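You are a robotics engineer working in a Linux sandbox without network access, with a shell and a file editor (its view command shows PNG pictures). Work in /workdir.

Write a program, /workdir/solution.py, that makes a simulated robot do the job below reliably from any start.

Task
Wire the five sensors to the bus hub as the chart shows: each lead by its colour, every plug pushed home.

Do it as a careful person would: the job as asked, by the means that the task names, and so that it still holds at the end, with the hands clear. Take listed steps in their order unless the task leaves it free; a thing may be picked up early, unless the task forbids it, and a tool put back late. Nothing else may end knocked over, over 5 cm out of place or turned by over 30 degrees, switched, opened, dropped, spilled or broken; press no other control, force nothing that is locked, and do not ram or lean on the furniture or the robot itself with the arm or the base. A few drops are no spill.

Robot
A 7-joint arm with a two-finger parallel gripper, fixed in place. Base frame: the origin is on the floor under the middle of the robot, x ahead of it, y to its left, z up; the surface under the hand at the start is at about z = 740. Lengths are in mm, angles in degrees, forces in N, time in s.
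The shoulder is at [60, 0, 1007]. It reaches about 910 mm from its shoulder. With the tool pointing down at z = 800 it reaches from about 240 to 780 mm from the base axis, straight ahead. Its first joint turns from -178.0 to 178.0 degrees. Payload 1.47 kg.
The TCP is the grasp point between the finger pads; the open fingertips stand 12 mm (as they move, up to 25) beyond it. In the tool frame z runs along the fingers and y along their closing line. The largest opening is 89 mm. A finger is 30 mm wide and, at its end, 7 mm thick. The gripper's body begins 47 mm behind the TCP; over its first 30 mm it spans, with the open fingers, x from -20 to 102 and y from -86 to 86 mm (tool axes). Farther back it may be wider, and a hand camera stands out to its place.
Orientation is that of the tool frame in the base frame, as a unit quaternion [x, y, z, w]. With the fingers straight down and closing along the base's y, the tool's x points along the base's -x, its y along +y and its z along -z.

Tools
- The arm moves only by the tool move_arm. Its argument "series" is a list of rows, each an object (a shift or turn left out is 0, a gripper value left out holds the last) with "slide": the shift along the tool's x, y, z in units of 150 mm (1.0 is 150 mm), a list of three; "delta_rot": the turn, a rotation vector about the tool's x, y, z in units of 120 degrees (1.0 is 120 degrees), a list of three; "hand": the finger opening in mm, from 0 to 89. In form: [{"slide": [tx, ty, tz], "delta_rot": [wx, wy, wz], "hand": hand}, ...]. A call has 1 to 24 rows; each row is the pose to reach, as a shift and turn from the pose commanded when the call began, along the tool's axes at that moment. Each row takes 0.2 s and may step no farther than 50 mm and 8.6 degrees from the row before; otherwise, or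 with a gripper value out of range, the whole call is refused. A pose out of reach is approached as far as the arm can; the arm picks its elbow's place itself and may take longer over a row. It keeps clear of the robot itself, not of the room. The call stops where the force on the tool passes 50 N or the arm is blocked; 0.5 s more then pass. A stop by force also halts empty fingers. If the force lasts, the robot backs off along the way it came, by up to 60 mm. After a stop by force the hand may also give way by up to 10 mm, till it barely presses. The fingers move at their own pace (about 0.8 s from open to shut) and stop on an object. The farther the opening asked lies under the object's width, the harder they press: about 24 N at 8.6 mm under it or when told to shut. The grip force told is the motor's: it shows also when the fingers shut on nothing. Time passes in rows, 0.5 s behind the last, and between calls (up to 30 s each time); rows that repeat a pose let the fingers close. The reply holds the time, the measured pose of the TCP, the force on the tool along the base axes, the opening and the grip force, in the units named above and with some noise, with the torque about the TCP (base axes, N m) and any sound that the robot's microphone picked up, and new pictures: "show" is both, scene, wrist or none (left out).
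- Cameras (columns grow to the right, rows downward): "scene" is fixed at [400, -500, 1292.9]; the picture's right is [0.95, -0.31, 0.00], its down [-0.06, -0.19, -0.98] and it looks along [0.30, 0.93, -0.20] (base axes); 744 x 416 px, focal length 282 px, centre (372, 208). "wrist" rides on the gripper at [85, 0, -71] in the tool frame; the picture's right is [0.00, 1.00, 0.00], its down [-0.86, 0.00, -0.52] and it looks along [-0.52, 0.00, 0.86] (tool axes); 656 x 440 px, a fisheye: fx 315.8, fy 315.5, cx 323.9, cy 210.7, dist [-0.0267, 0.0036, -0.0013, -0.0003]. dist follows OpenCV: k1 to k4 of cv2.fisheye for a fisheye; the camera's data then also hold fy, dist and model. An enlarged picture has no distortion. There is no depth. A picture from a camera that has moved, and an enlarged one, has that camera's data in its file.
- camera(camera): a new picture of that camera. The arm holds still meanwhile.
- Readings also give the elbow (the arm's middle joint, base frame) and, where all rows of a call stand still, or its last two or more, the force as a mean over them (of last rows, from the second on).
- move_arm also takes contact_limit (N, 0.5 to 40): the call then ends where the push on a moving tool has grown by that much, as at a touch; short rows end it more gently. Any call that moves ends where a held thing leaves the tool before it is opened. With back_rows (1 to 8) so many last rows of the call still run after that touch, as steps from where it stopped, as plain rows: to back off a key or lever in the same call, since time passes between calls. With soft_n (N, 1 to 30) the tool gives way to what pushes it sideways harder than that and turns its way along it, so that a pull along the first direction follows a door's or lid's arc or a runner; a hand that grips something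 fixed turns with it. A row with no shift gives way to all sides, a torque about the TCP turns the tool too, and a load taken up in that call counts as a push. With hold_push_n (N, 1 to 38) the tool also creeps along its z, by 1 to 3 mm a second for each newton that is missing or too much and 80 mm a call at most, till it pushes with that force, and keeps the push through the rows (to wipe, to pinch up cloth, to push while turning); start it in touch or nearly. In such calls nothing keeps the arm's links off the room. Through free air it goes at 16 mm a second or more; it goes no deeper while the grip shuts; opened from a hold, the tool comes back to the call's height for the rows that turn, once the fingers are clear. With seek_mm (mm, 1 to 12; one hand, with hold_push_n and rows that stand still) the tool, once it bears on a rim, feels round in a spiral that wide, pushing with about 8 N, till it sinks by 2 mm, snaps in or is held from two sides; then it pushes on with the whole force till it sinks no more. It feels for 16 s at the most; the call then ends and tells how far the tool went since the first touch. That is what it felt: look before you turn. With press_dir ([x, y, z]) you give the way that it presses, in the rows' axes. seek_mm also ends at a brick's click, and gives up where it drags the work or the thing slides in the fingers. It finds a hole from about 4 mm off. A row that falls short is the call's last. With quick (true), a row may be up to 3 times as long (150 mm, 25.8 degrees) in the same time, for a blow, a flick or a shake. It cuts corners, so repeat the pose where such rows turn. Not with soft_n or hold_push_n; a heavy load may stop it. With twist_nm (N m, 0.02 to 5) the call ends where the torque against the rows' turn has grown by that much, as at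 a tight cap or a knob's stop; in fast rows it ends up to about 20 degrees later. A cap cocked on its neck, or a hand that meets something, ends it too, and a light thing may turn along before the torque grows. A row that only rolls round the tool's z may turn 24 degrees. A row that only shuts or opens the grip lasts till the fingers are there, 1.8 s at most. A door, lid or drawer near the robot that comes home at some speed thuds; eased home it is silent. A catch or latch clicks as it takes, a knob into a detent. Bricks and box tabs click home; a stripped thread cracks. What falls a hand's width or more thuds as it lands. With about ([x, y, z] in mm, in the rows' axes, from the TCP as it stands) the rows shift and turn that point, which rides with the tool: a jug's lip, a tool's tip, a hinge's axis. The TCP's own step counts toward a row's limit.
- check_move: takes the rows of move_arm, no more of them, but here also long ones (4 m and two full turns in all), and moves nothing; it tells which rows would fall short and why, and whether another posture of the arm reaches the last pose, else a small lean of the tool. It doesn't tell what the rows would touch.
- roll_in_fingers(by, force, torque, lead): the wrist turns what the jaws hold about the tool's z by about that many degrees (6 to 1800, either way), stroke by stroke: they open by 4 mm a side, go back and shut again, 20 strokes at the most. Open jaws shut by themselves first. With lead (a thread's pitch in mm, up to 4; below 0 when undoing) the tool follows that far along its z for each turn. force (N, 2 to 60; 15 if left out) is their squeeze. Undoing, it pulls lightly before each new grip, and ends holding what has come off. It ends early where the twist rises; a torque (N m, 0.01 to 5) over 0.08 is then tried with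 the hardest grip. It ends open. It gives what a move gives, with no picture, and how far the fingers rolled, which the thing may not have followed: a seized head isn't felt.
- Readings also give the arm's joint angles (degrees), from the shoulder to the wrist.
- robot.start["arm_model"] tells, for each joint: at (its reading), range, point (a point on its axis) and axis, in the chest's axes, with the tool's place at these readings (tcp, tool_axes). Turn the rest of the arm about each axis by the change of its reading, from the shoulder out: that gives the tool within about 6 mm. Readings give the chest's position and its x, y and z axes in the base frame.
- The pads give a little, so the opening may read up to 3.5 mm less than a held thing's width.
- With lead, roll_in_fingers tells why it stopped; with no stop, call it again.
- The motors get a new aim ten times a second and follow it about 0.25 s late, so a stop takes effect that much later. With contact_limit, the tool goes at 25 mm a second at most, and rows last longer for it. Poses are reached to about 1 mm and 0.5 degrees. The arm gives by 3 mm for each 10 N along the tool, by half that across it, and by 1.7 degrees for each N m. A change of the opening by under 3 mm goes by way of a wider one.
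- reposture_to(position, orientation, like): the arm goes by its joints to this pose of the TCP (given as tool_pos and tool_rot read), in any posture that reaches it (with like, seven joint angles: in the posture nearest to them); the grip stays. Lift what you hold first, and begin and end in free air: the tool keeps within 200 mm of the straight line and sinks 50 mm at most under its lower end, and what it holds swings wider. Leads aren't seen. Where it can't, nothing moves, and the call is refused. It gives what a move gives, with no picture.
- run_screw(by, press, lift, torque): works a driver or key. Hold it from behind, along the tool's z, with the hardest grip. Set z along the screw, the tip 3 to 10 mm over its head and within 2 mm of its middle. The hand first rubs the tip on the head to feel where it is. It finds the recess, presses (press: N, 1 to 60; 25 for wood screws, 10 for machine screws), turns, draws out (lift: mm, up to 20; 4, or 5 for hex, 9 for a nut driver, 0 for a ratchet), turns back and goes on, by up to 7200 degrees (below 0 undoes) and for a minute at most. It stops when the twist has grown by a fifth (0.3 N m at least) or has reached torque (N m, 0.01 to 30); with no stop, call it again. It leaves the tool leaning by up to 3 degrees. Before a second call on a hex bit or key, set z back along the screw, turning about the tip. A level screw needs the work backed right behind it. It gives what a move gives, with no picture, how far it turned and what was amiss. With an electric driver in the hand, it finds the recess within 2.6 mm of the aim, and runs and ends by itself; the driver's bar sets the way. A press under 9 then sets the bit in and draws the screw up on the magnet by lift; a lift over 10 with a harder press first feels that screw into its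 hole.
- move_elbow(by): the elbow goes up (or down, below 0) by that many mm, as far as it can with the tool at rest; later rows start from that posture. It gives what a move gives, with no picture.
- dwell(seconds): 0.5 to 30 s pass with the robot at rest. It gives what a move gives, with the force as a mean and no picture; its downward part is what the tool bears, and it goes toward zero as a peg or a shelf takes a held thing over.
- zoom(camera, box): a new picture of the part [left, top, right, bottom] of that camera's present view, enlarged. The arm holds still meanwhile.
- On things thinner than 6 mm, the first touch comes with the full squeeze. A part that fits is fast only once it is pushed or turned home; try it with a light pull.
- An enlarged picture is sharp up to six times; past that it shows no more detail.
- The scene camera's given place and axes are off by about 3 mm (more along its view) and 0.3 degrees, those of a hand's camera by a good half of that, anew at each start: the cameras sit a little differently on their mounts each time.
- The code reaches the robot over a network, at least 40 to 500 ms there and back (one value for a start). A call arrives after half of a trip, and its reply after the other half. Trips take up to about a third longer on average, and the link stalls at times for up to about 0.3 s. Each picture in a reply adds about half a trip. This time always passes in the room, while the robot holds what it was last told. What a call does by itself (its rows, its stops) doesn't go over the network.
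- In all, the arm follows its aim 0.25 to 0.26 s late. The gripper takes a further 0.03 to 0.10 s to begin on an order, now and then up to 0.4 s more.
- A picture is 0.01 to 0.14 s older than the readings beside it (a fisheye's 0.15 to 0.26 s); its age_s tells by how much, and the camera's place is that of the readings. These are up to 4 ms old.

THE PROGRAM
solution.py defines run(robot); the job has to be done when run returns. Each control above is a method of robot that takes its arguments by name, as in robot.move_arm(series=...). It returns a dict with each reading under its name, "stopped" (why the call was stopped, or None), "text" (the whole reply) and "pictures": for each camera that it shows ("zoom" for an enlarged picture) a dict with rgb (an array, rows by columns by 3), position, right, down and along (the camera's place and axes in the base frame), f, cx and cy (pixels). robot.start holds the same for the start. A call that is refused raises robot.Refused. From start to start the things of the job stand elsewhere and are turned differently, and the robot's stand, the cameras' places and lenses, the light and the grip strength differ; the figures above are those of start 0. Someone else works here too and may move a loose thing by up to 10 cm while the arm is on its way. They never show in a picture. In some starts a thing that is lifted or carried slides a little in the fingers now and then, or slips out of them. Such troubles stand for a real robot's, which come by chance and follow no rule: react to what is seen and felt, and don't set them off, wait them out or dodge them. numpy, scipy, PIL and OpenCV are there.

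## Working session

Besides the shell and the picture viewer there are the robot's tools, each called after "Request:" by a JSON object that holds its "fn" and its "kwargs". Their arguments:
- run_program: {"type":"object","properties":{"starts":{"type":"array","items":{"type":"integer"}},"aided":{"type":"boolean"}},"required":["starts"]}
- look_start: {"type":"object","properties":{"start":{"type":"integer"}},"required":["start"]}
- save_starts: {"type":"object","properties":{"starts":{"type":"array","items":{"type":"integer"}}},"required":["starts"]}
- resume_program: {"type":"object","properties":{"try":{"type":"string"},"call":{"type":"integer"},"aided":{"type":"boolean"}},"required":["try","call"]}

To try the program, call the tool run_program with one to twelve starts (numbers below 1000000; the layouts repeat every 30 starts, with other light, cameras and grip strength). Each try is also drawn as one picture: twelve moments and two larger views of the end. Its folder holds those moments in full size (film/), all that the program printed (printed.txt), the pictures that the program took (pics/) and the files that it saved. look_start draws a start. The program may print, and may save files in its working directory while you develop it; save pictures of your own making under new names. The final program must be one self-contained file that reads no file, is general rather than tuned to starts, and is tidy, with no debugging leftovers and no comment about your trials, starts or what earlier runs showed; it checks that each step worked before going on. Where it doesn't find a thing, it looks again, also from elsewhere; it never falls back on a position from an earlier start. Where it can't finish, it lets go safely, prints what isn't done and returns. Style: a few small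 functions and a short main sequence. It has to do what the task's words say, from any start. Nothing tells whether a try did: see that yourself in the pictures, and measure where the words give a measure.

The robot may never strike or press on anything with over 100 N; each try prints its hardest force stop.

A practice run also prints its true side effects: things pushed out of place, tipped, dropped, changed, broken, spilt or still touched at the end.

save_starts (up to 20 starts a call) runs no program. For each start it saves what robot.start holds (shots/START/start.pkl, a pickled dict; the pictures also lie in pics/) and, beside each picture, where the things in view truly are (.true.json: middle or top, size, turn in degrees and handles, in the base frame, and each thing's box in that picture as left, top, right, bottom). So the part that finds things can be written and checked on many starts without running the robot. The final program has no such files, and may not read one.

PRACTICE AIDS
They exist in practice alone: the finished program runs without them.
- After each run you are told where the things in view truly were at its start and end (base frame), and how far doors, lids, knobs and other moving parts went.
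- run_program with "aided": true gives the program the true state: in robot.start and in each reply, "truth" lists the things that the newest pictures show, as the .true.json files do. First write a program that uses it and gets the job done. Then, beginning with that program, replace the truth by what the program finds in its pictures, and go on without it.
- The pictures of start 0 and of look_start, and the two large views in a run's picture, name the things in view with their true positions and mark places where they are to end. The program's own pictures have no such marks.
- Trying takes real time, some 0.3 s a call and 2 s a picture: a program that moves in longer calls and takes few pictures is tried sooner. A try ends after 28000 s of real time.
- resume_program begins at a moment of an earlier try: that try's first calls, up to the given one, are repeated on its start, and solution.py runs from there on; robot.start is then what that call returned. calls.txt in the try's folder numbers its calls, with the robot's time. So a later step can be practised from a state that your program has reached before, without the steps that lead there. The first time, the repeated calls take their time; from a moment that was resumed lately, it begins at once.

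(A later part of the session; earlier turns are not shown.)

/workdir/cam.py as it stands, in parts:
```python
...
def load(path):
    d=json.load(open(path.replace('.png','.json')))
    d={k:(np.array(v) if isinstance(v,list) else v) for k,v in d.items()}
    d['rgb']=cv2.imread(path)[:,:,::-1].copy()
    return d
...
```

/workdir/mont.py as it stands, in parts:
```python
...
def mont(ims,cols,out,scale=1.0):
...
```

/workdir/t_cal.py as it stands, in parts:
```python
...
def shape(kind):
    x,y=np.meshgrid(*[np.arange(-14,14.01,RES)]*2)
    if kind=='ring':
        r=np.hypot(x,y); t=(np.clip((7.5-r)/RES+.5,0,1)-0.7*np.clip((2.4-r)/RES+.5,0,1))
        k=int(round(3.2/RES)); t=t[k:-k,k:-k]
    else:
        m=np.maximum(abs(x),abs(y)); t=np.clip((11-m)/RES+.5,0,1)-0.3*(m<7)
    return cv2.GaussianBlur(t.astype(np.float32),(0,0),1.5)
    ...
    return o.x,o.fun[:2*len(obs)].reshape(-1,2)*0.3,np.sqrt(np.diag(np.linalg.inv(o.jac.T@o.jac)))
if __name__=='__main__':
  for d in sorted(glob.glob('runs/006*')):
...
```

```bash
cd /workdir; cat > lp.py <<'E'
import pickle,cv2,numpy as np,sys,glob
def pics(d):
    out=[]
    with open(d+'/pics.pkl','rb') as f:
        while True:
            try: p=pickle.load(f)
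            except EOFError: break
            p['rgb']=cv2.imdecode(np.frombuffer(p.pop('png'),np.uint8),1); p['n']=len(out); out.append(p)
    return out
def tag(p):
    im=p['rgb'][:,:,::-1].copy(); cv2.putText(im,f"{p['n']} t{p['t']:.0f}",(4,im.shape[0]-8),0,0.8,(0,255,255),2); return im
if __name__=='__main__':
    from mont import mont
    ims=[]
    for a in sys.argv[3:]:
        d,ns=a.split(':'); P=pics(glob.glob('runs/'+d.replace('_','_start'))[0])
        ims+=[tag(P[int(n)]) for n in ns.split(',')]
    mont(ims,int(sys.argv[1]),'v/a.png',float(sys.argv[2]))
E
python3 lp.py 3 1 007_0:31,43,47 007_3:39,47,48 007_13:27,35,-2
```

```text
(no output)
```

View /workdir/v/a.png

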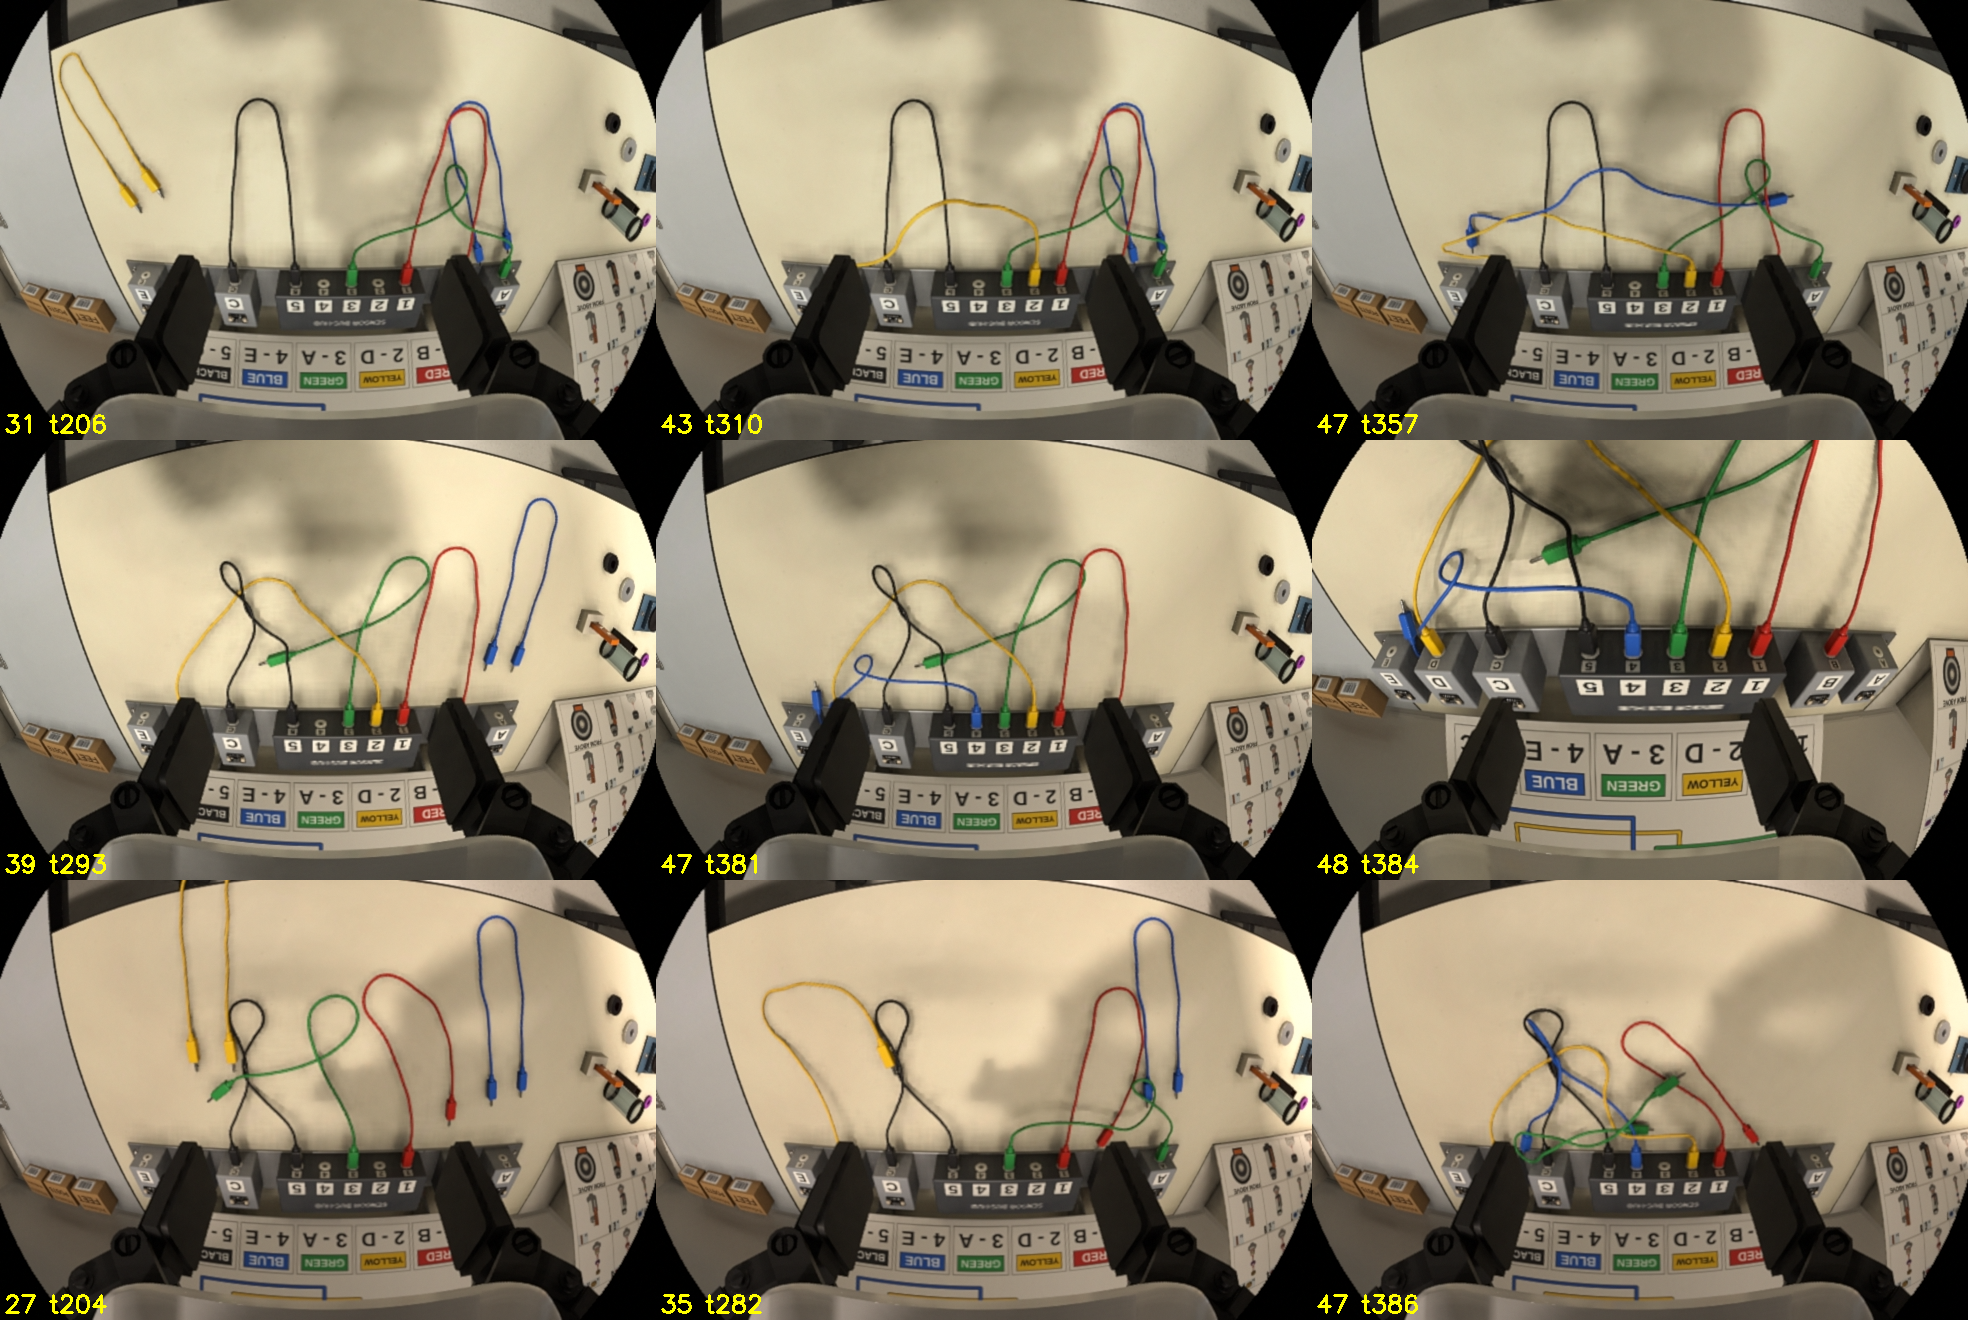

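```bash
cd /workdir; grep -h ' rail ' runs/007*/log.txt; for s in 0 3 13 24; do echo "#### $s"; awk '/===/{h=$3" "$4" p"$6; print; next} /hold|stage/{print "    "$0} /^      \./{ if ($0 ~ /stopped|reach|left|slid|thud|slip/ && $0 !~ /changed by as much/) print }' runs/007_start$s/log.txt | sed 's/np.float64//g; s/margins.*}//' | cut -c1-215 | awk '/===/{printf "\n%s",$0;next} /^      \./{printf "\n%s",$0;next}{sub(/^ +[0-9]+/,"");printf "%s",$0}'; echo; done
```

```text
20 rail [370.93, 596.89, 771.96, 45.13, 0.66, 1.55, 1.94, 0.18, -0.36, 0.02] 60 60 rms 0.19
22 rail [476.3, 490.54, 771.8, 45.04, -0.25, -0.77, 1.97, 0.15, 0.03, 0.03] 60 60 rms 0.16
21 rail [406.98, 562.58, 772.28, 45.08, 0.55, -0.94, 0.76, 0.1, 0.16, -0.0] 60 60 rms 0.13
24 rail [584.99, 161.17, 772.22, -0.11, 1.2, 0.41, -0.62, 0.16, -0.13, -0.1] 60 60 rms 0.2
#### 0

29 ===  red B pitch 5  -1 hold [-17.24, 0.28, 23.66] 11.7 stage1 [-0.43, -2.59, -0.03]
      . 50.4 [251.3, 691.1, 795.2] F [-4.9, -6.5, 2.2] o 11.7 q [76, 66, -1, 42, -1, 71, -149] ['the tool went since the first touch: [4.0, 5.4, 1.2]', 'heard: snap', 'stopped in row 3: it sank and bears again, or i stage2 [-1.53, -15.6, 1.17] heard: snap
57 ===  red 1 pitch 0  -1 hold [-18.37, -0.21, 19.3] 12.1 stage1 [0.19, -8.12, 0.14] stage2 [-0.01, -14.84, 0.24] heard: snap
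85 ===  black 5 pitch 0  -1 hold [-17.67, -0.46, 20.32] 11.9 stage1 [-0.19, -7.6, 0.13] stage2 [0.04, -14.75, 0.33] heard: snap
111 ===  black C pitch 0  -1
      . 116.6 [451.9, 490.6, 818.9] F [0.3, -0.4, 1.1] o 41.5 q [38, 38, 17, 91, -17, 49, -171] ['stops so far: 1, the hardest at 62 N', 'stopped in row 2: the force on the tool passed its limit at 62 N (the reading
      . 119.1 [449.3, 491.3, 814.8] F [-1.5, -2.6, -2.6] o 32.0 q [37, 39, 19, 90, -17, 50, -172] ['stops so far: 2, the hardest at 62 N', 'stopped in row 2: the force on the tool passed its limit at 62 N (the readi hold [-17.38, 0.83, 19.53] 11.9 stage1 [-0.8, -7.76, 0.21] stage2 [-0.85, -14.06, 0.31] heard: snap
141 ===  green 3 pitch 0  -1
      . 147.4 [517.3, 425.7, 815.5] F [-1.9, -1.1, -2.2] o 27.1 q [27, 38, 19, 92, -13, 48, -170] ['stops so far: 3, the hardest at 62 N', 'stopped in row 2: the force on the tool passed its limit at 62 N (the readi hold [-18.61, 0.3, 20.19] 11.8 stage1 [-0.6, -8.35, 0.05] stage2 [-0.3, -14.99, -0.05] heard: snap
172 ===  green A pitch 15  -1 hold [-17.84, 4.07, 27.77] 11.9 stage1 [-0.35, -2.34, -0.66]
      . 198.8 [200.0, 736.8, 795.0] F [-5.3, -5.8, 1.1] o 11.9 q [70, 66, 26, 49, -36, 60, -130] ['the tool went since the first touch: [7.2, 13.0, 1.3]', 'heard: snap', 'stops so far: 3, the hardest at 62 N', 'stop stage2 [-3.92, -16.99, 0.84] heard: snap
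206 ===  yellow D pitch 0  1 hold [-17.96, -0.45, 20.54] 11.8 stage1 [0.35, -7.48, -0.09] stage2 [0.15, -13.77, -0.09] heard: snap
246 ===  yellow 2 pitch 0  -1 hold [-16.51, -2.16, 21.57] 11.9 stage1 [0.29, -0.32, -1.22]
      . 271.2 [334.3, 610.9, 794.2] F [-4.2, -7.7, 2.1] o 11.9 q [60, 54, 10, 66, -9, 64, -155] ['the tool went since the first touch: [9.9, 8.6, 1.3]', 'heard: snap', 'stops so far: 3, the hardest at 62 N', 'stoppe stage2 [1.32, -14.6, 0.68] heard: snap
278 ===  blue 4 pitch 10  -1
      . 280.4 [193.5, 747.4, 863.1] F [0.2, -0.2, 0.7] o 88.5 q [77, 72, 16, 24, -17, 75, -165] ['out of reach, approached as far as the arm can: row 8 (row 8: the arm is stretched; short by 11.0 mm and 1.0 d', 'sto hold [-14.65, 7.48, 39.15] 17.0
      . 293.9 [198.7, 685.6, 832.4] F [1.5, -0.7, -1.5] o 0.0 q [59, 50, 30, 74, -31, 53, -151] ['stops so far: 3, the hardest at 62 N', 'stopped in row 3: the held thing left the tool; the commanded pose is now the stage1 [-0.01, -8.67, 0.63] stage2 [-0.48, -17.09, 1.03] 
310 ===  blue E pitch 10  -1
      . 315.9 [224.6, 716.6, 817.0] F [-3.2, -0.5, 1.8] o 38.1 q [64, 61, 27, 56, -29, 59, -161] ['stops so far: 4, the hardest at 62 N', 'stopped in row 3: the force on the tool passed its limit at 50 N (the readin hold [-18.33, -6.41, 26.99] 12.1 stage1 [-2.41, -2.0, -1.45] stage2 [-12.03, -2.73, 3.75] 
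#### 3

32 ===  red B pitch 0  -1 hold [-18.77, 0.09, 20.14] 11.8 stage1 [0.64, -3.18, 0.04] stage2 [0.62, -14.08, 0.34] heard: snap
61 ===  red 1 pitch 0  -1 hold [-17.71, -0.89, 21.04] 12.0 stage1 [1.11, -0.98, -0.26]
      . 81.9 [567.6, 230.7, 794.1] F [-8.4, -2.0, 1.8] o 12.0 q [7, 33, 19, 103, -14, 49, -147] ['the tool went since the first touch: [12.7, -0.6, 1.4]', 'heard: snap', 'stopped in row 3: it sank and bears again, o stage2 [1.39, -14.18, 0.84] heard: snap
89 ===  black 5 pitch 0  -1 hold [-17.72, 0.02, 20.07] 12.1 stage1 [-0.6, -1.26, -0.39]
      . 112.2 [568.1, 90.5, 793.2] F [-8.3, -2.0, 1.6] o 12.1 q [-7, 26, 18, 115, -12, 44, -161] ['the tool went since the first touch: [13.2, -1.5, 1.1]', 'heard: snap', 'stopped in row 3: it sank and bears again,  stage2 [0.67, -14.96, 0.91] heard: snap
119 ===  black C pitch 0  -1
      . 126.4 [561.3, 122.0, 819.1] F [-1.9, 2.0, -2.1] o 26.5 q [126, -66, -96, 115, -73, 73, -149] ['stops so far: 1, the hardest at 64 N', 'stopped in row 2: the force on the tool passed its limit at 64 N (the re hold [-17.26, -0.46, 20.51] 11.8 stage1 [0.88, -1.76, -0.84]
      . 146.0 [568.0, 10.2, 793.0] F [-7.3, -1.1, 1.7] o 11.8 q [117, -66, -100, 112, -69, 75, -137] ['the tool went since the first touch: [6.6, 0.0, 0.6]', 'heard: snap', 'stops so far: 1, the hardest at 64 N', 's stage2 [1.45, -14.56, 0.26] heard: snap
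153 ===  green 3 pitch 0  -1 hold [-18.3, -1.63, 21.94] 12.1 stage1 [-0.94, 0.4, -1.16]
      . 178.6 [566.9, 160.6, 795.3] F [-8.0, -1.4, 0.8] o 12.1 q [138, -65, -102, 106, -67, 75, -123] ['the tool went since the first touch: [14.5, -3.4, 2.5]', 'heard: snap', 'stops so far: 1, the hardest at 64 N', stage2 [2.23, -14.21, 1.14] heard: snap
189 ===  green A pitch 0  -1 hold [-19.31, 0.16, 30.81] 1.9
      . 205.2 [484.6, 223.1, 826.3] F [-1.7, 2.1, 0.4] o 0.1 q [40, 14, -13, 125, 4, 42, -133] ['stops so far: 1, the hardest at 64 N', 'stopped in row 8: the held thing left the tool; the commanded pose is now the  stage1 [0.86, -7.89, -0.54] stage2 [-0.46, -17.79, -0.64] 
222 ===  yellow D pitch 0  -1 hold [-19.1, -0.16, 19.16] 11.9 stage1 [0.78, -2.83, -0.58]
      . 249.9 [566.7, -59.9, 791.7] F [-7.8, -1.2, 1.8] o 11.9 q [121, -40, -122, 114, -43, 53, -158] ['the tool went since the first touch: [6.4, -0.4, 0.7]', 'heard: snap', 'stops so far: 1, the hardest at 64 N',  stage2 [1.26, -15.23, 0.32] heard: snap
257 ===  yellow 2 pitch 0  -1 hold [-17.13, -1.7, 21.74] 12.1 stage1 [-0.37, -0.16, -0.96]
      . 282.9 [568.6, 195.2, 794.6] F [-7.5, -0.6, 0.8] o 12.1 q [152, -47, -122, 105, -45, 58, -131] ['the tool went since the first touch: [14.1, -3.1, 1.5]', 'heard: snap', 'stops so far: 1, the hardest at 64 N', stage2 [2.7, -14.67, 0.64] heard: snap
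293 ===  blue 4 pitch 0  -1 hold [-16.68, -0.04, 20.44] 12.3 stage1 [0.75, -6.76, -0.16] stage2 [1.04, -14.36, 0.14] heard: snap
326 ===  blue E pitch 0  -1 hold [-18.94, -0.28, 20.5] 12.0
      . 344.2 [508.5, -67.4, 816.5] F [-0.7, 0.8, -0.3] o 12.0 q [-175, -11, 167, 132, 3, 38, -175] ['out of reach, approached as far as the arm can: row 18 (row 18: joint 1, 7 at its end (1 is at the shoulder); ', 
      . 345.2 [508.1, -68.1, 815.1] F [0.3, 0.1, 0.0] o 12.0 q [-175, -11, 167, 132, 3, 38, -176] ['out of reach, approached as far as the arm can: row 1 (row 1: joint 1, 7 at its end (1 is at the shoulder); sh', 's
      . 346.2 [509.3, -70.7, 814.7] F [0.5, 0.4, 0.2] o 12.0 q [-175, -11, 166, 131, 2, 38, -175] ['out of reach, approached as far as the arm can: row 1 (row 1: joint 1, 7 at its end (1 is at the shoulder); sh', 's
      . 347.0 [510.1, -71.7, 813.9] F [0.0, 0.2, 0.0] o 12.0 q [-175, -12, 166, 131, 2, 38, -175] ['out of reach, approached as far as the arm can: row 1 (row 1: joint 1, 7 at its end (1 is at the shoulder); sh', 's
      . 347.9 [511.9, -73.0, 814.0] F [-0.4, 0.3, 0.6] o 12.0 q [-175, -12, 166, 131, 1, 38, -175] ['out of reach, approached as far as the arm can: row 1 (row 1: joint 1, 7 at its end (1 is at the shoulder); sh', '
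      . 349.1 [516.4, -74.3, 812.7] F [-0.4, 0.8, 0.3] o 12.0 q [-174, -13, 166, 130, 1, 37, -175] ['out of reach, approached as far as the arm can: row 3 (row 3: joint 1, 7 at its end (1 is at the shoulder); sh', '
      . 350.3 [519.2, -75.8, 812.4] F [-1.0, -0.8, 0.3] o 12.0 q [-174, -13, 166, 129, 0, 37, -175] ['out of reach, approached as far as the arm can: row 3 (row 3: joint 1, 7 at its end (1 is at the shoulder); sh', 
      . 351.6 [522.4, -77.3, 810.8] F [0.0, 0.0, -0.2] o 12.0 q [-174, -14, 165, 128, 0, 38, -176] ['out of reach, approached as far as the arm can: row 3 (row 3: joint 1, 7 at its end (1 is at the shoulder); sh', '
      . 352.8 [525.5, -80.1, 810.1] F [0.4, -0.2, 0.2] o 12.0 q [-174, -15, 165, 128, -1, 38, -176] ['out of reach, approached as far as the arm can: row 3 (row 3: joint 1, 7 at its end (1 is at the shoulder); sh',  stage1 [-48.33, 26.09, 17.38]
      . 366.6 [556.6, -82.5, 810.5] F [-2.6, 0.3, 0.2] o 12.0 q [-174, -20, 165, 121, 0, 40, -176] ['out of reach, approached as far as the arm can: row 3 (row 3: joint 1, 7 at its end (1 is at the shoulder); sh', ' stage2 [-46.0, -5.02, 17.78] 
#### 13

31 ===  red B pitch 0  -1
      . 33.8 [332.9, 457.3, 873.3] F [0.3, -0.8, -1.1] o 88.8 q [175, -64, -92, 106, -65, 82, -144] ['out of reach, approached as far as the arm can: row 5 (row 5: joint 1 at its end (1 is at the shoulder); short'] hold [-18.44, 0.24, 19.42] 11.8
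      . 43.1 [310.2, 453.4, 815.1] F [0.0, -0.4, -0.7] o 11.8 q [175, -78, -90, 110, -78, 86, -136] ['out of reach, approached as far as the arm can: row 2 (row 2: joint 1 at its end (1 is at the shoulder); short']
      . 44.0 [310.6, 453.4, 815.6] F [-0.3, 0.1, -0.6] o 11.8 q [175, -78, -90, 110, -78, 86, -136] ['out of reach, approached as far as the arm can: row 1 (row 1: joint 1 at its end (1 is at the shoulder); short']
      . 45.1 [310.5, 453.4, 815.6] F [-0.1, 0.1, -0.8] o 11.8 q [175, -78, -90, 110, -78, 86, -136] ['out of reach, approached as far as the arm can: row 1 (row 1: joint 1 at its end (1 is at the shoulder); short']
      . 46.0 [310.5, 453.4, 815.6] F [0.8, 0.1, -1.2] o 11.8 q [175, -78, -90, 110, -78, 86, -136] ['out of reach, approached as far as the arm can: row 1 (row 1: joint 1 at its end (1 is at the shoulder); short']
      . 46.9 [310.5, 453.4, 815.6] F [-0.6, -0.1, 0.0] o 11.8 q [175, -78, -90, 110, -78, 86, -136] ['out of reach, approached as far as the arm can: row 1 (row 1: joint 1 at its end (1 is at the shoulder); short']
      . 48.0 [312.5, 454.1, 815.1] F [0.8, 1.1, -0.4] o 11.8 q [175, -78, -90, 110, -78, 86, -136] ['out of reach, approached as far as the arm can: row 2 (row 2: joint 1 at its end (1 is at the shoulder); short']
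      . 49.0 [313.6, 454.5, 815.6] F [-0.1, -0.4, 0.4] o 11.8 q [176, -78, -90, 110, -78, 86, -136] ['out of reach, approached as far as the arm can: row 2 (row 2: joint 1 at its end (1 is at the shoulder); short']
      . 50.1 [315.3, 455.8, 815.4] F [0.9, 0.3, -0.3] o 11.8 q [175, -79, -89, 110, -79, 86, -135] ['out of reach, approached as far as the arm can: row 2 (row 2: joint 1 at its end (1 is at the shoulder); short']
      . 51.2 [316.7, 456.5, 815.0] F [0.6, 0.0, 0.1] o 11.8 q [175, -78, -90, 110, -79, 86, -135] ['out of reach, approached as far as the arm can: row 2 (row 2: joint 1 at its end (1 is at the shoulder); short']
      . 52.3 [318.3, 457.9, 814.5] F [-0.4, 0.1, -0.2] o 11.8 q [175, -75, -92, 109, -76, 82, -136] ['out of reach, approached as far as the arm can: row 2 (row 2: joint 1 at its end (1 is at the shoulder); short']
      . 53.4 [319.5, 458.1, 814.3] F [-1.0, 0.3, 0.5] o 11.8 q [175, -76, -91, 110, -78, 83, -135] ['out of reach, approached as far as the arm can: row 2 (row 2: joint 1 at its end (1 is at the shoulder); short'] stage1 [61.74, 101.32, 23.08]
      . 66.0 [321.6, 458.5, 814.2] F [0.0, -0.0, -0.1] o 11.8 q [175, -76, -91, 109, -78, 83, -135] ['out of reach, approached as far as the arm can: row 1, 2, 3 (row 1: joint 1 at its end (1 is at the shoulder);'] stage2 [62.94, 99.56, 22.98] 
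79 ===  red 1 pitch 0  -1 hold [-17.51, 0.15, 19.64] 11.9 stage1 [-0.07, -8.69, 0.46] stage2 [-0.06, -15.33, 0.26] heard: snap
108 ===  black 5 pitch 0  -1 hold [-17.78, 0.22, 19.08] 12.1 stage1 [0.01, -8.86, 0.32] stage2 [-0.06, -15.15, 0.22] heard: snap
137 ===  black C pitch 0  1 hold [-17.72, 0.09, 19.58] 11.9 stage1 [-0.03, -8.54, 0.12] stage2 [0.05, -15.54, 0.12] heard: snap
171 ===  green 3 pitch 0  1 hold [-17.37, 0.59, 20.05] 11.9 stage1 [-0.37, -3.97, 0.05] stage2 [-0.57, -16.06, 0.35] heard: snap
204 ===  green A pitch 0  -1 hold [-17.83, 0.15, 20.26] 11.9 stage1 [-0.4, -7.69, -0.46] stage2 [-0.54, -15.18, -0.16] heard: snap
243 ===  yellow D pitch 0  1 hold [-17.8, -0.21, 19.86] 12.2 stage1 [0.35, -2.98, -0.06]
      . 274.0 [621.3, 322.9, 793.0] F [-5.8, -4.9, 1.2] o 12.2 q [52, 54, -35, 73, 32, 66, 148] ['the tool went since the first touch: [5.2, 4.2, 1.1]', 'heard: snap', 'stopped in row 3: it sank and bears again, or  stage2 [1.27, -15.64, 1.34] heard: snap
282 ===  yellow 2 pitch 0  1 hold [-17.98, -0.37, 25.02] 11.7 stage1 [0.17, -7.93, -0.42] stage2 [0.45, -14.71, -0.22] heard: snap
315 ===  blue 4 pitch 0  1 hold [-18.06, -0.13, 19.7] 11.9 stage1 [0.85, -3.23, 0.1] stage2 [0.29, -15.67, 0.3] heard: snap
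346 ===  blue E pitch 0  1 hold [-17.86, 0.64, 21.47] 12.1
      . 360.1 [327.4, 504.2, 818.6] F [1.5, 0.9, 0.4] o 12.0 q [96, 34, -39, 104, 30, 49, 130] ['stopped in row 5: the held thing left the tool; the commanded pose is now the measured one']
      . 364.4 [562.4, 326.9, 769.2] F [-8.8, 9.5, 2.2] o 12.0 q [60, 49, -37, 89, 39, 60, 134] ['heard: pop', 'stops so far: 1', 'stopped in row 18: the arm was blocked; the commanded pose is now the measured one']
      . 366.3 [585.0, 327.7, 767.4] F [-0.6, -0.6, 1.4] o 12.0 q [54, 51, -33, 83, 37, 61, 138] ['heard: pop', 'stops so far: 2', 'stopped in row 4: the arm was blocked (hand on something outside); the commanded pos
      . 368.4 [589.9, 315.1, 768.1] F [-5.7, 2.6, 1.1] o 12.0 q [54, 50, -34, 84, 35, 60, 139] ['stops so far: 3, the hardest at 57 N', 'stopped in row 4: the force on the tool passed its limit at 57 N (the readings
      . 370.2 [590.4, 312.2, 768.8] F [-6.7, 3.6, 0.8] o 12.0 q [54, 50, -33, 84, 35, 60, 140] ['stops so far: 4, the hardest at 66 N', 'stopped in row 4: the force on the tool passed its limit at 66 N (the readings stage1 [-87.35, 14.34, -24.07]
      . 378.6 [595.8, 337.7, 774.9] F [-9.7, -4.5, 1.2] o 12.0 q [54, 53, -34, 78, 34, 62, 149] ['the tool went since the first touch: [6.9, 22.3, 6.7]', 'stops so far: 4, the hardest at 66 N', 'stopped in row 3: it stage2 [-98.08, -8.16, -18.37] 
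#### 24

29 ===  red B pitch 0  -1 hold [-17.9, 0.28, 19.45] 12.1 stage1 [-0.09, -2.3, -0.33]
      . 51.1 [288.0, 656.3, 792.2] F [-4.5, -7.2, 1.8] o 12.1 q [74, 62, -7, 50, 7, 71, -157] ['the tool went since the first touch: [4.2, 4.8, 1.0]', 'heard: snap', 'stopped in row 3: it sank and bears again, or is stage2 [-0.71, -14.25, 0.47] heard: snap
58 ===  red 1 pitch 0  -1 hold [-16.91, 0.45, 20.27] 12.2 stage1 [-0.48, -6.86, -0.25] stage2 [-0.33, -13.08, -0.35] heard: snap
85 ===  black 5 pitch 0  1 hold [-17.62, 0.4, 20.72] 11.8 stage1 [-0.42, -7.08, -0.3] stage2 [-0.49, -13.66, -0.6] heard: snap
118 ===  black C pitch 0  1 hold [-17.93, -0.62, 20.48] 12.1 stage1 [0.56, -1.7, -0.06]
      . 141.0 [500.4, 443.5, 793.6] F [-5.2, -6.2, 2.1] o 12.1 q [74, 52, -41, 82, 36, 63, 160] ['the tool went since the first touch: [4.9, 4.6, 0.9]', 'heard: snap', 'stopped in row 3: it sank and bears again, or  stage2 [0.86, -13.57, 0.84] heard: snap
148 ===  green 3 pitch 0  -1 hold [-18.95, -0.02, 19.65] 12.0 stage1 [0.13, -7.81, -0.13] stage2 [0.28, -13.89, -0.13] heard: snap
182 ===  green A pitch 10  1 hold [-18.23, 0.69, 26.15] 12.3
      . 204.5 [328.8, 573.5, 808.6] F [6.0, -6.5, -0.7] o 12.3 q [75, 37, -11, 96, 3, 40, 174] ['stops so far: 1, the hardest at 59 N', 'stopped in row 21: the force on the tool passed its limit at 59 N (the reading
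      . 206.6 [328.8, 571.4, 803.9] F [8.0, -6.9, -0.2] o 12.3 q [98, 44, -37, 94, 24, 43, 175] ['stops so far: 2, the hardest at 61 N', 'stopped in row 4: the force on the tool passed its limit at 61 N (the reading
      . 208.0 [314.1, 585.6, 799.8] F [-3.1, -1.9, 1.0] o 12.3 q [110, 56, -55, 89, 44, 53, 174] ['heard: pop, pop', 'stops so far: 3, the hardest at 61 N', 'stopped in row 3: the force on the tool passed its limit 
      . 209.3 [280.3, 630.0, 797.3] F [15.6, -25.1, 1.6] o 12.8 q [117, 91, -94, 76, 88, 84, 177] ['out of reach, approached as far as the arm can: row 3 (row 3: joint 7 at its end (1 is at the shoulder); short', 's
      . 210.1 [277.4, 633.0, 799.3] F [14.8, -19.4, 3.5] o 13.8 q [117, 92, -96, 77, 91, 85, 177] ['out of reach, approached as far as the arm can: row 1 (row 1: joint 7 at its end (1 is at the shoulder); short', 's stage1 [78.89, 4.78, 6.33]
      . 223.7 [280.0, 631.7, 801.3] F [4.2, -6.8, 1.3] o 14.0 q [118, 92, -96, 77, 90, 85, 177] ['out of reach, approached as far as the arm can: row 1, 2, 3 (row 1: joint 7 at its end (1 is at the shoulder);', 'sto stage2 [80.59, 4.22, 6.43] 
      . 227.6 [281.2, 629.4, 802.2] F [0.1, -3.1, 1.0] o 21.7 q [118, 92, -96, 78, 90, 84, 176] ['out of reach, approached as far as the arm can: row 1 (row 1: joint 7 at its end (1 is at the shoulder); short', 'sto
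      . 228.4 [280.7, 629.6, 801.3] F [0.2, -0.6, -0.4] o 81.0 q [118, 92, -96, 78, 90, 85, 176] ['out of reach, approached as far as the arm can: row 1 (row 1: joint 7 at its end (1 is at the shoulder); short', 'st
230 ===  yellow D pitch 0  1 hold [-18.14, 0.88, 21.86] 11.8 stage1 [-0.72, -5.55, -0.44] stage2 [-0.64, -12.98, -0.34] heard: snap
259 ===  yellow 2 pitch 0  1 hold [-18.21, -0.69, 19.51] 12.0 stage1 [0.44, -7.4, -0.29] stage2 [0.66, -13.27, -0.19] heard: snap
287 ===  blue 4 pitch 0  -1 hold [-17.59, -0.57, 19.71] 12.1 stage1 [0.68, -7.32, -0.29] stage2 [0.62, -13.61, -0.09] heard: snap
321 ===  blue E pitch 0  1 hold [-17.45, 0.39, 19.15] 12.1 stage1 [-0.29, -6.68, -0.03] stage2 [-0.21, -12.83, -0.03] heard: snap
```

```bash
cd /workdir && cat src/10_head.py src/00_dbg.py src/20_arm.py
```

```text
"""Wire the five sensors to the bus hub as the chart behind the rail shows."""
import cv2
import numpy as np
from scipy import ndimage
from scipy.optimize import least_squares, linear_sum_assignment
from scipy.spatial.transform import Rotation as Rot

UP = np.array([0.0, 0.0, 1.0])
SHOULDER = np.array([60.0, 0.0, 1007.0])
NOMINAL_BENCH = 740.0

# The rail: each port's place along it from port 3, and the heights over the bench (mm).
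PORTS = dict(zip("AB12345CDE", (-220, -150, -70, -35, 0, 35, 70, 150, 220, 290)))
PORT_HEIGHT, LABEL_HEIGHT, LABEL_BACK = 32.0, 55.9, 17.2

# A plug: a square body with a pin. Its place is the middle of the body's front face.
BODY_WIDTH, BODY_LENGTH, PIN_LENGTH = 12.0, 28.0, 14.0
COLOURS = ("red", "yellow", "green", "blue", "black")

# The fingers, nearly shut: how far they stand beyond the TCP, and half their width.
FINGER_REACH, FINGER_HALF = 24.5, 15.0


def ahead(heading):
    return np.array([np.cos(np.radians(heading)), np.sin(np.radians(heading)), 0.0])


def rightward(heading):
    return ahead(heading - 90)


def heading_of(vector):
    return np.degrees(np.arctan2(vector[1], vector[0]))


def wrap(angle):
    return (angle + 180) % 360 - 180


def tool_axes(heading, pitch=0.0):
    """Fingers down with the camera facing along heading; pitch leans the fingertips forward."""
    down = np.column_stack([-ahead(heading), -rightward(heading), -UP])
    return Rot.from_rotvec(rightward(heading) * pitch, degrees=True).as_matrix() @ down


# ---------------------------------------------------------------- camera geometry

def camera_axes(cam):
    return np.array([cam["right"], cam["down"], cam["along"]], float)


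def remounted(cam, error):
    """The picture with its camera shifted (mm) and turned (degrees) in the camera's own axes."""
    axes = camera_axes(cam)
    right, down, along = Rot.from_rotvec(error[3:], degrees=True).as_matrix() @ axes
    return dict(cam, position=cam["position"] + error[:3] @ axes, right=right, down=down, along=along)


def project(cam, points):
    x, y, z = np.moveaxis((np.asarray(points, float) - cam["position"]) @ camera_axes(cam).T, -1, 0)
    if cam.get("model") == "fisheye":
        radius = np.hypot(x, y) + 1e-9
        angle = np.arctan2(radius, z)
        scale = angle * np.polyval([*cam["dist"][::-1], 1], angle ** 2) / radius
    else:
        scale = 1 / np.maximum(z, 1e-3)
    return np.stack([cam["cx"] + cam["f"] * x * scale, cam["cy"] + cam.get("fy", cam["f"]) * y * scale], -1)


def grid(origin, across, up, xs, ys):
    return origin + xs[None, :, None] * across + ys[:, None, None] * up


def sample(cam, image, points):
    """The image's values at a grid of points in the room."""
    uv = project(cam, points).astype(np.float32)
    return cv2.remap(image, uv[..., 0], uv[..., 1], cv2.INTER_LINEAR, borderMode=cv2.BORDER_REPLICATE)


def unhidden(cam, points):
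    """Whether points show in a whole hand picture, clear of its rim and of the open gripper."""
    u, v = np.moveaxis(project(cam, points) - [cam["cx"], cam["cy"]], -1, 0)
    return (v > 4 - cam["cy"]) & (np.hypot(u, v) < 305) & ((v < 35) | (v < 160) & (abs(u) < 75))


def log_grey(cam):
    return np.log(cam["rgb"].mean(2).astype(np.float32) + 25)


def blur(image, sigma):
    return cv2.GaussianBlur(np.asarray(image, np.float32), (0, 0), sigma)

import pickle, time
_LOG = open('log.txt', 'w'); _PICS = []; _T = [0.0]
def dbg(*a):
    print(f'{_T[0]:.0f}', *[np.round(x, 2).tolist() if isinstance(x, (np.ndarray, float, np.floating)) else x for x in a], file=_LOG, flush=True)
def dbg_reply(arm):
    r = arm.reply; _T[0] = r['t']
    ex = [l for l in r['text'].split('\n') if l.split(':')[0] not in ('t', 'tool_pos', 'tool_rot', 'ft_force', 'ft_torque', 'opening', 'grasp_force', 'joint angles', 'elbow', 'chest position', 'chest axes', 'mean force') and not l.startswith('joints')]
    print('      .', r['t'], r['tool_pos'], 'F', np.round(arm.force, 1).tolist(), 'o', r['opening'], 'q', np.round(r['joint angles']).astype(int).tolist(), [e[:110] for e in ex] or '', file=_LOG, flush=True)
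def dbg_pic(arm, cam):
    n = len(_PICS); _PICS.append(0)
    arm.truth = getattr(arm.robot, 'truth', None)
    d = {k: v for k, v in cam.items() if k != 'rgb'}
    d.update(png=cv2.imencode('.png', cam['rgb'])[1].tobytes(), pos=arm.pos, axes=arm.axes, opening=arm.opening, truth=arm.truth, t=_T[0], rail=getattr(arm, 'dbg_rail', None))
    with open('pics.pkl', 'ab') as f: pickle.dump(d, f)
    dbg('pic', n, cam.get('model', 'zoom'))
    cam['n'] = n
    return cam
class Spy:
    def __init__(s, r): s._r = r; s.start = r.start; s.Refused = r.Refused; s.truth = r.start.get('truth'); s.calls = 0
    def __getattr__(s, n):
        def f(**k):
            s.calls += 1
            o = getattr(s._r, n)(**k)
            if 'truth' in o: s.truth = o['truth']
            return o
        return f

# ---------------------------------------------------------------- the arm

class Arm:
    """Moves the tool to poses in the base frame and takes pictures with the hand's camera."""

    def __init__(self, robot):
        self.robot = robot
        self.mount_error = np.zeros(6)
        self.heard = ""
        self.note(robot.start)

    def note(self, reply):
        self.reply = reply
        self.pos = np.array(reply["tool_pos"], float)
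        self.axes = Rot.from_quat(reply["tool_rot"]).as_matrix()
        self.force = np.array(reply.get("mean force", reply["ft_force"]), float)
        self.opening = reply["opening"]
        self.heard += " ".join(line for line in reply["text"].splitlines() if line.startswith("heard"))
        dbg_reply(self)  #DBG

    def rows(self, poses, step=45.0, turn=8.0):
        """Rows that lead from the present pose through the poses along straight lines."""
        rows, pos, axes = [], self.pos, self.axes
        for next_pos, next_axes in poses:
            spin = Rot.from_matrix(axes.T @ next_axes).as_rotvec()
            count = int(max(np.linalg.norm(next_pos - pos) / step, np.degrees(np.linalg.norm(spin)) / turn)) + 1
            for part in np.arange(1, count + 1) / count:
                slide = self.axes.T @ (pos + part * (next_pos - pos) - self.pos)
                rot = Rot.from_matrix(self.axes.T @ axes) * Rot.from_rotvec(part * spin)
                rows.append({"slide": (slide / 150).tolist(), "delta_rot": (rot.as_rotvec(degrees=True) / 120).tolist()})
            pos, axes = next_pos, next_axes
        return rows

    def go(self, pos, axes=None, hand=None, step=45.0, rest=1, **options):
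        """One straight move; true unless it was stopped."""
        axes = self.axes if axes is None else axes
        for _ in range(6):
            rows = self.rows([(pos, axes)], step)
            series = (rows + rows[-1:] * rest)[:24]
            if hand is not None:
                series = [dict(row, hand=hand) for row in series]
            self.note(self.robot.move_arm(series=series, **options))
            if self.reply["stopped"] or len(rows) + rest <= 24:
                break
        return not self.reply["stopped"]

    def settle(self, pos, axes, within=0.5):
        """Correct the pose until the readings agree with it."""
        for _ in range(4):
            turn = np.degrees(Rot.from_matrix(self.axes.T @ axes).magnitude())
            if np.linalg.norm(pos - self.pos) < within and turn < within:
                break
            self.go(pos, axes)

    def grip(self, opening):
        self.note(self.robot.move_arm(series=[{"hand": opening}] * 2))

    def look(self):
        self.note(self.robot.dwell(seconds=0.5))
        return dbg_pic(self, remounted(self.robot.camera(camera="wrist")["pictures"]["wrist"], self.mount_error))

    def zoom(self, box):
        picture = self.robot.zoom(camera="wrist", box=[int(edge) for edge in box])["pictures"]["zoom"]
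        return dbg_pic(self, remounted(picture, self.mount_error))

    def wrist_side(self):
        return 1 if self.reply["joint angles"][6] > 0 else -1

    def reposture(self, pos, axes, side):
        """Go by the joints to a pose, with the last joint wound to the given side."""
        like = [heading_of(pos - SHOULDER) + 35 * side, 35, -45 * side, 100, 35 * side, 55, 150 * side]
        try:
            self.note(self.robot.reposture_to(position=pos.tolist(), like=like,
                                              orientation=Rot.from_matrix(axes).as_quat().tolist()))
        except self.robot.Refused as why:
            dbg('refused', why)  #DBG
            return False
        return True

    def travel(self, pos, axes, side=None, hand=None):
        """Take the empty hand through free air to a pose, in a posture that is clear of the joints' ends."""
        twist = wrist_twist(pos, axes)
        if side is None:
            side = self.wrist_side() if -self.wrist_side() * twist < twist_room(pos, axes) else np.sign(twist)
        joints = self.reply["joint angles"]
        turned = abs(wrap(heading_of(axes[:, 1]) - heading_of(self.axes[:, 1]))) > 120
        if side != self.wrist_side() or abs(joints[0]) > 135 or abs(joints[2]) > 135 or turned:
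            high = max(pos[2], NOMINAL_BENCH + 190)
            if self.pos[2] < high - 20:
                self.go(np.r_[self.pos[:2], high], rest=0)
            self.reposture(np.r_[pos[:2], high], axes, side)
        self.go(pos, axes, hand=hand)
        return np.linalg.norm(self.pos - pos) < 10


def wrist_twist(pos, axes):
    """The tool's heading less its bearing from the shoulder; at 0 the last joint is at its ends."""
    return wrap(heading_of(axes[:, 1]) - 90 - heading_of(pos - SHOULDER))


def stretch(pos, axes):
    """How far the wrist is from the shoulder."""
    return np.linalg.norm(pos - 247 * axes[:, 2] - SHOULDER)


def twist_room(pos, axes):
    """How far the elbow's swing lets the twist pass the last joint's end."""
    return np.interp(stretch(pos, axes), (450, 600, 705), (25, 15, 2))
```

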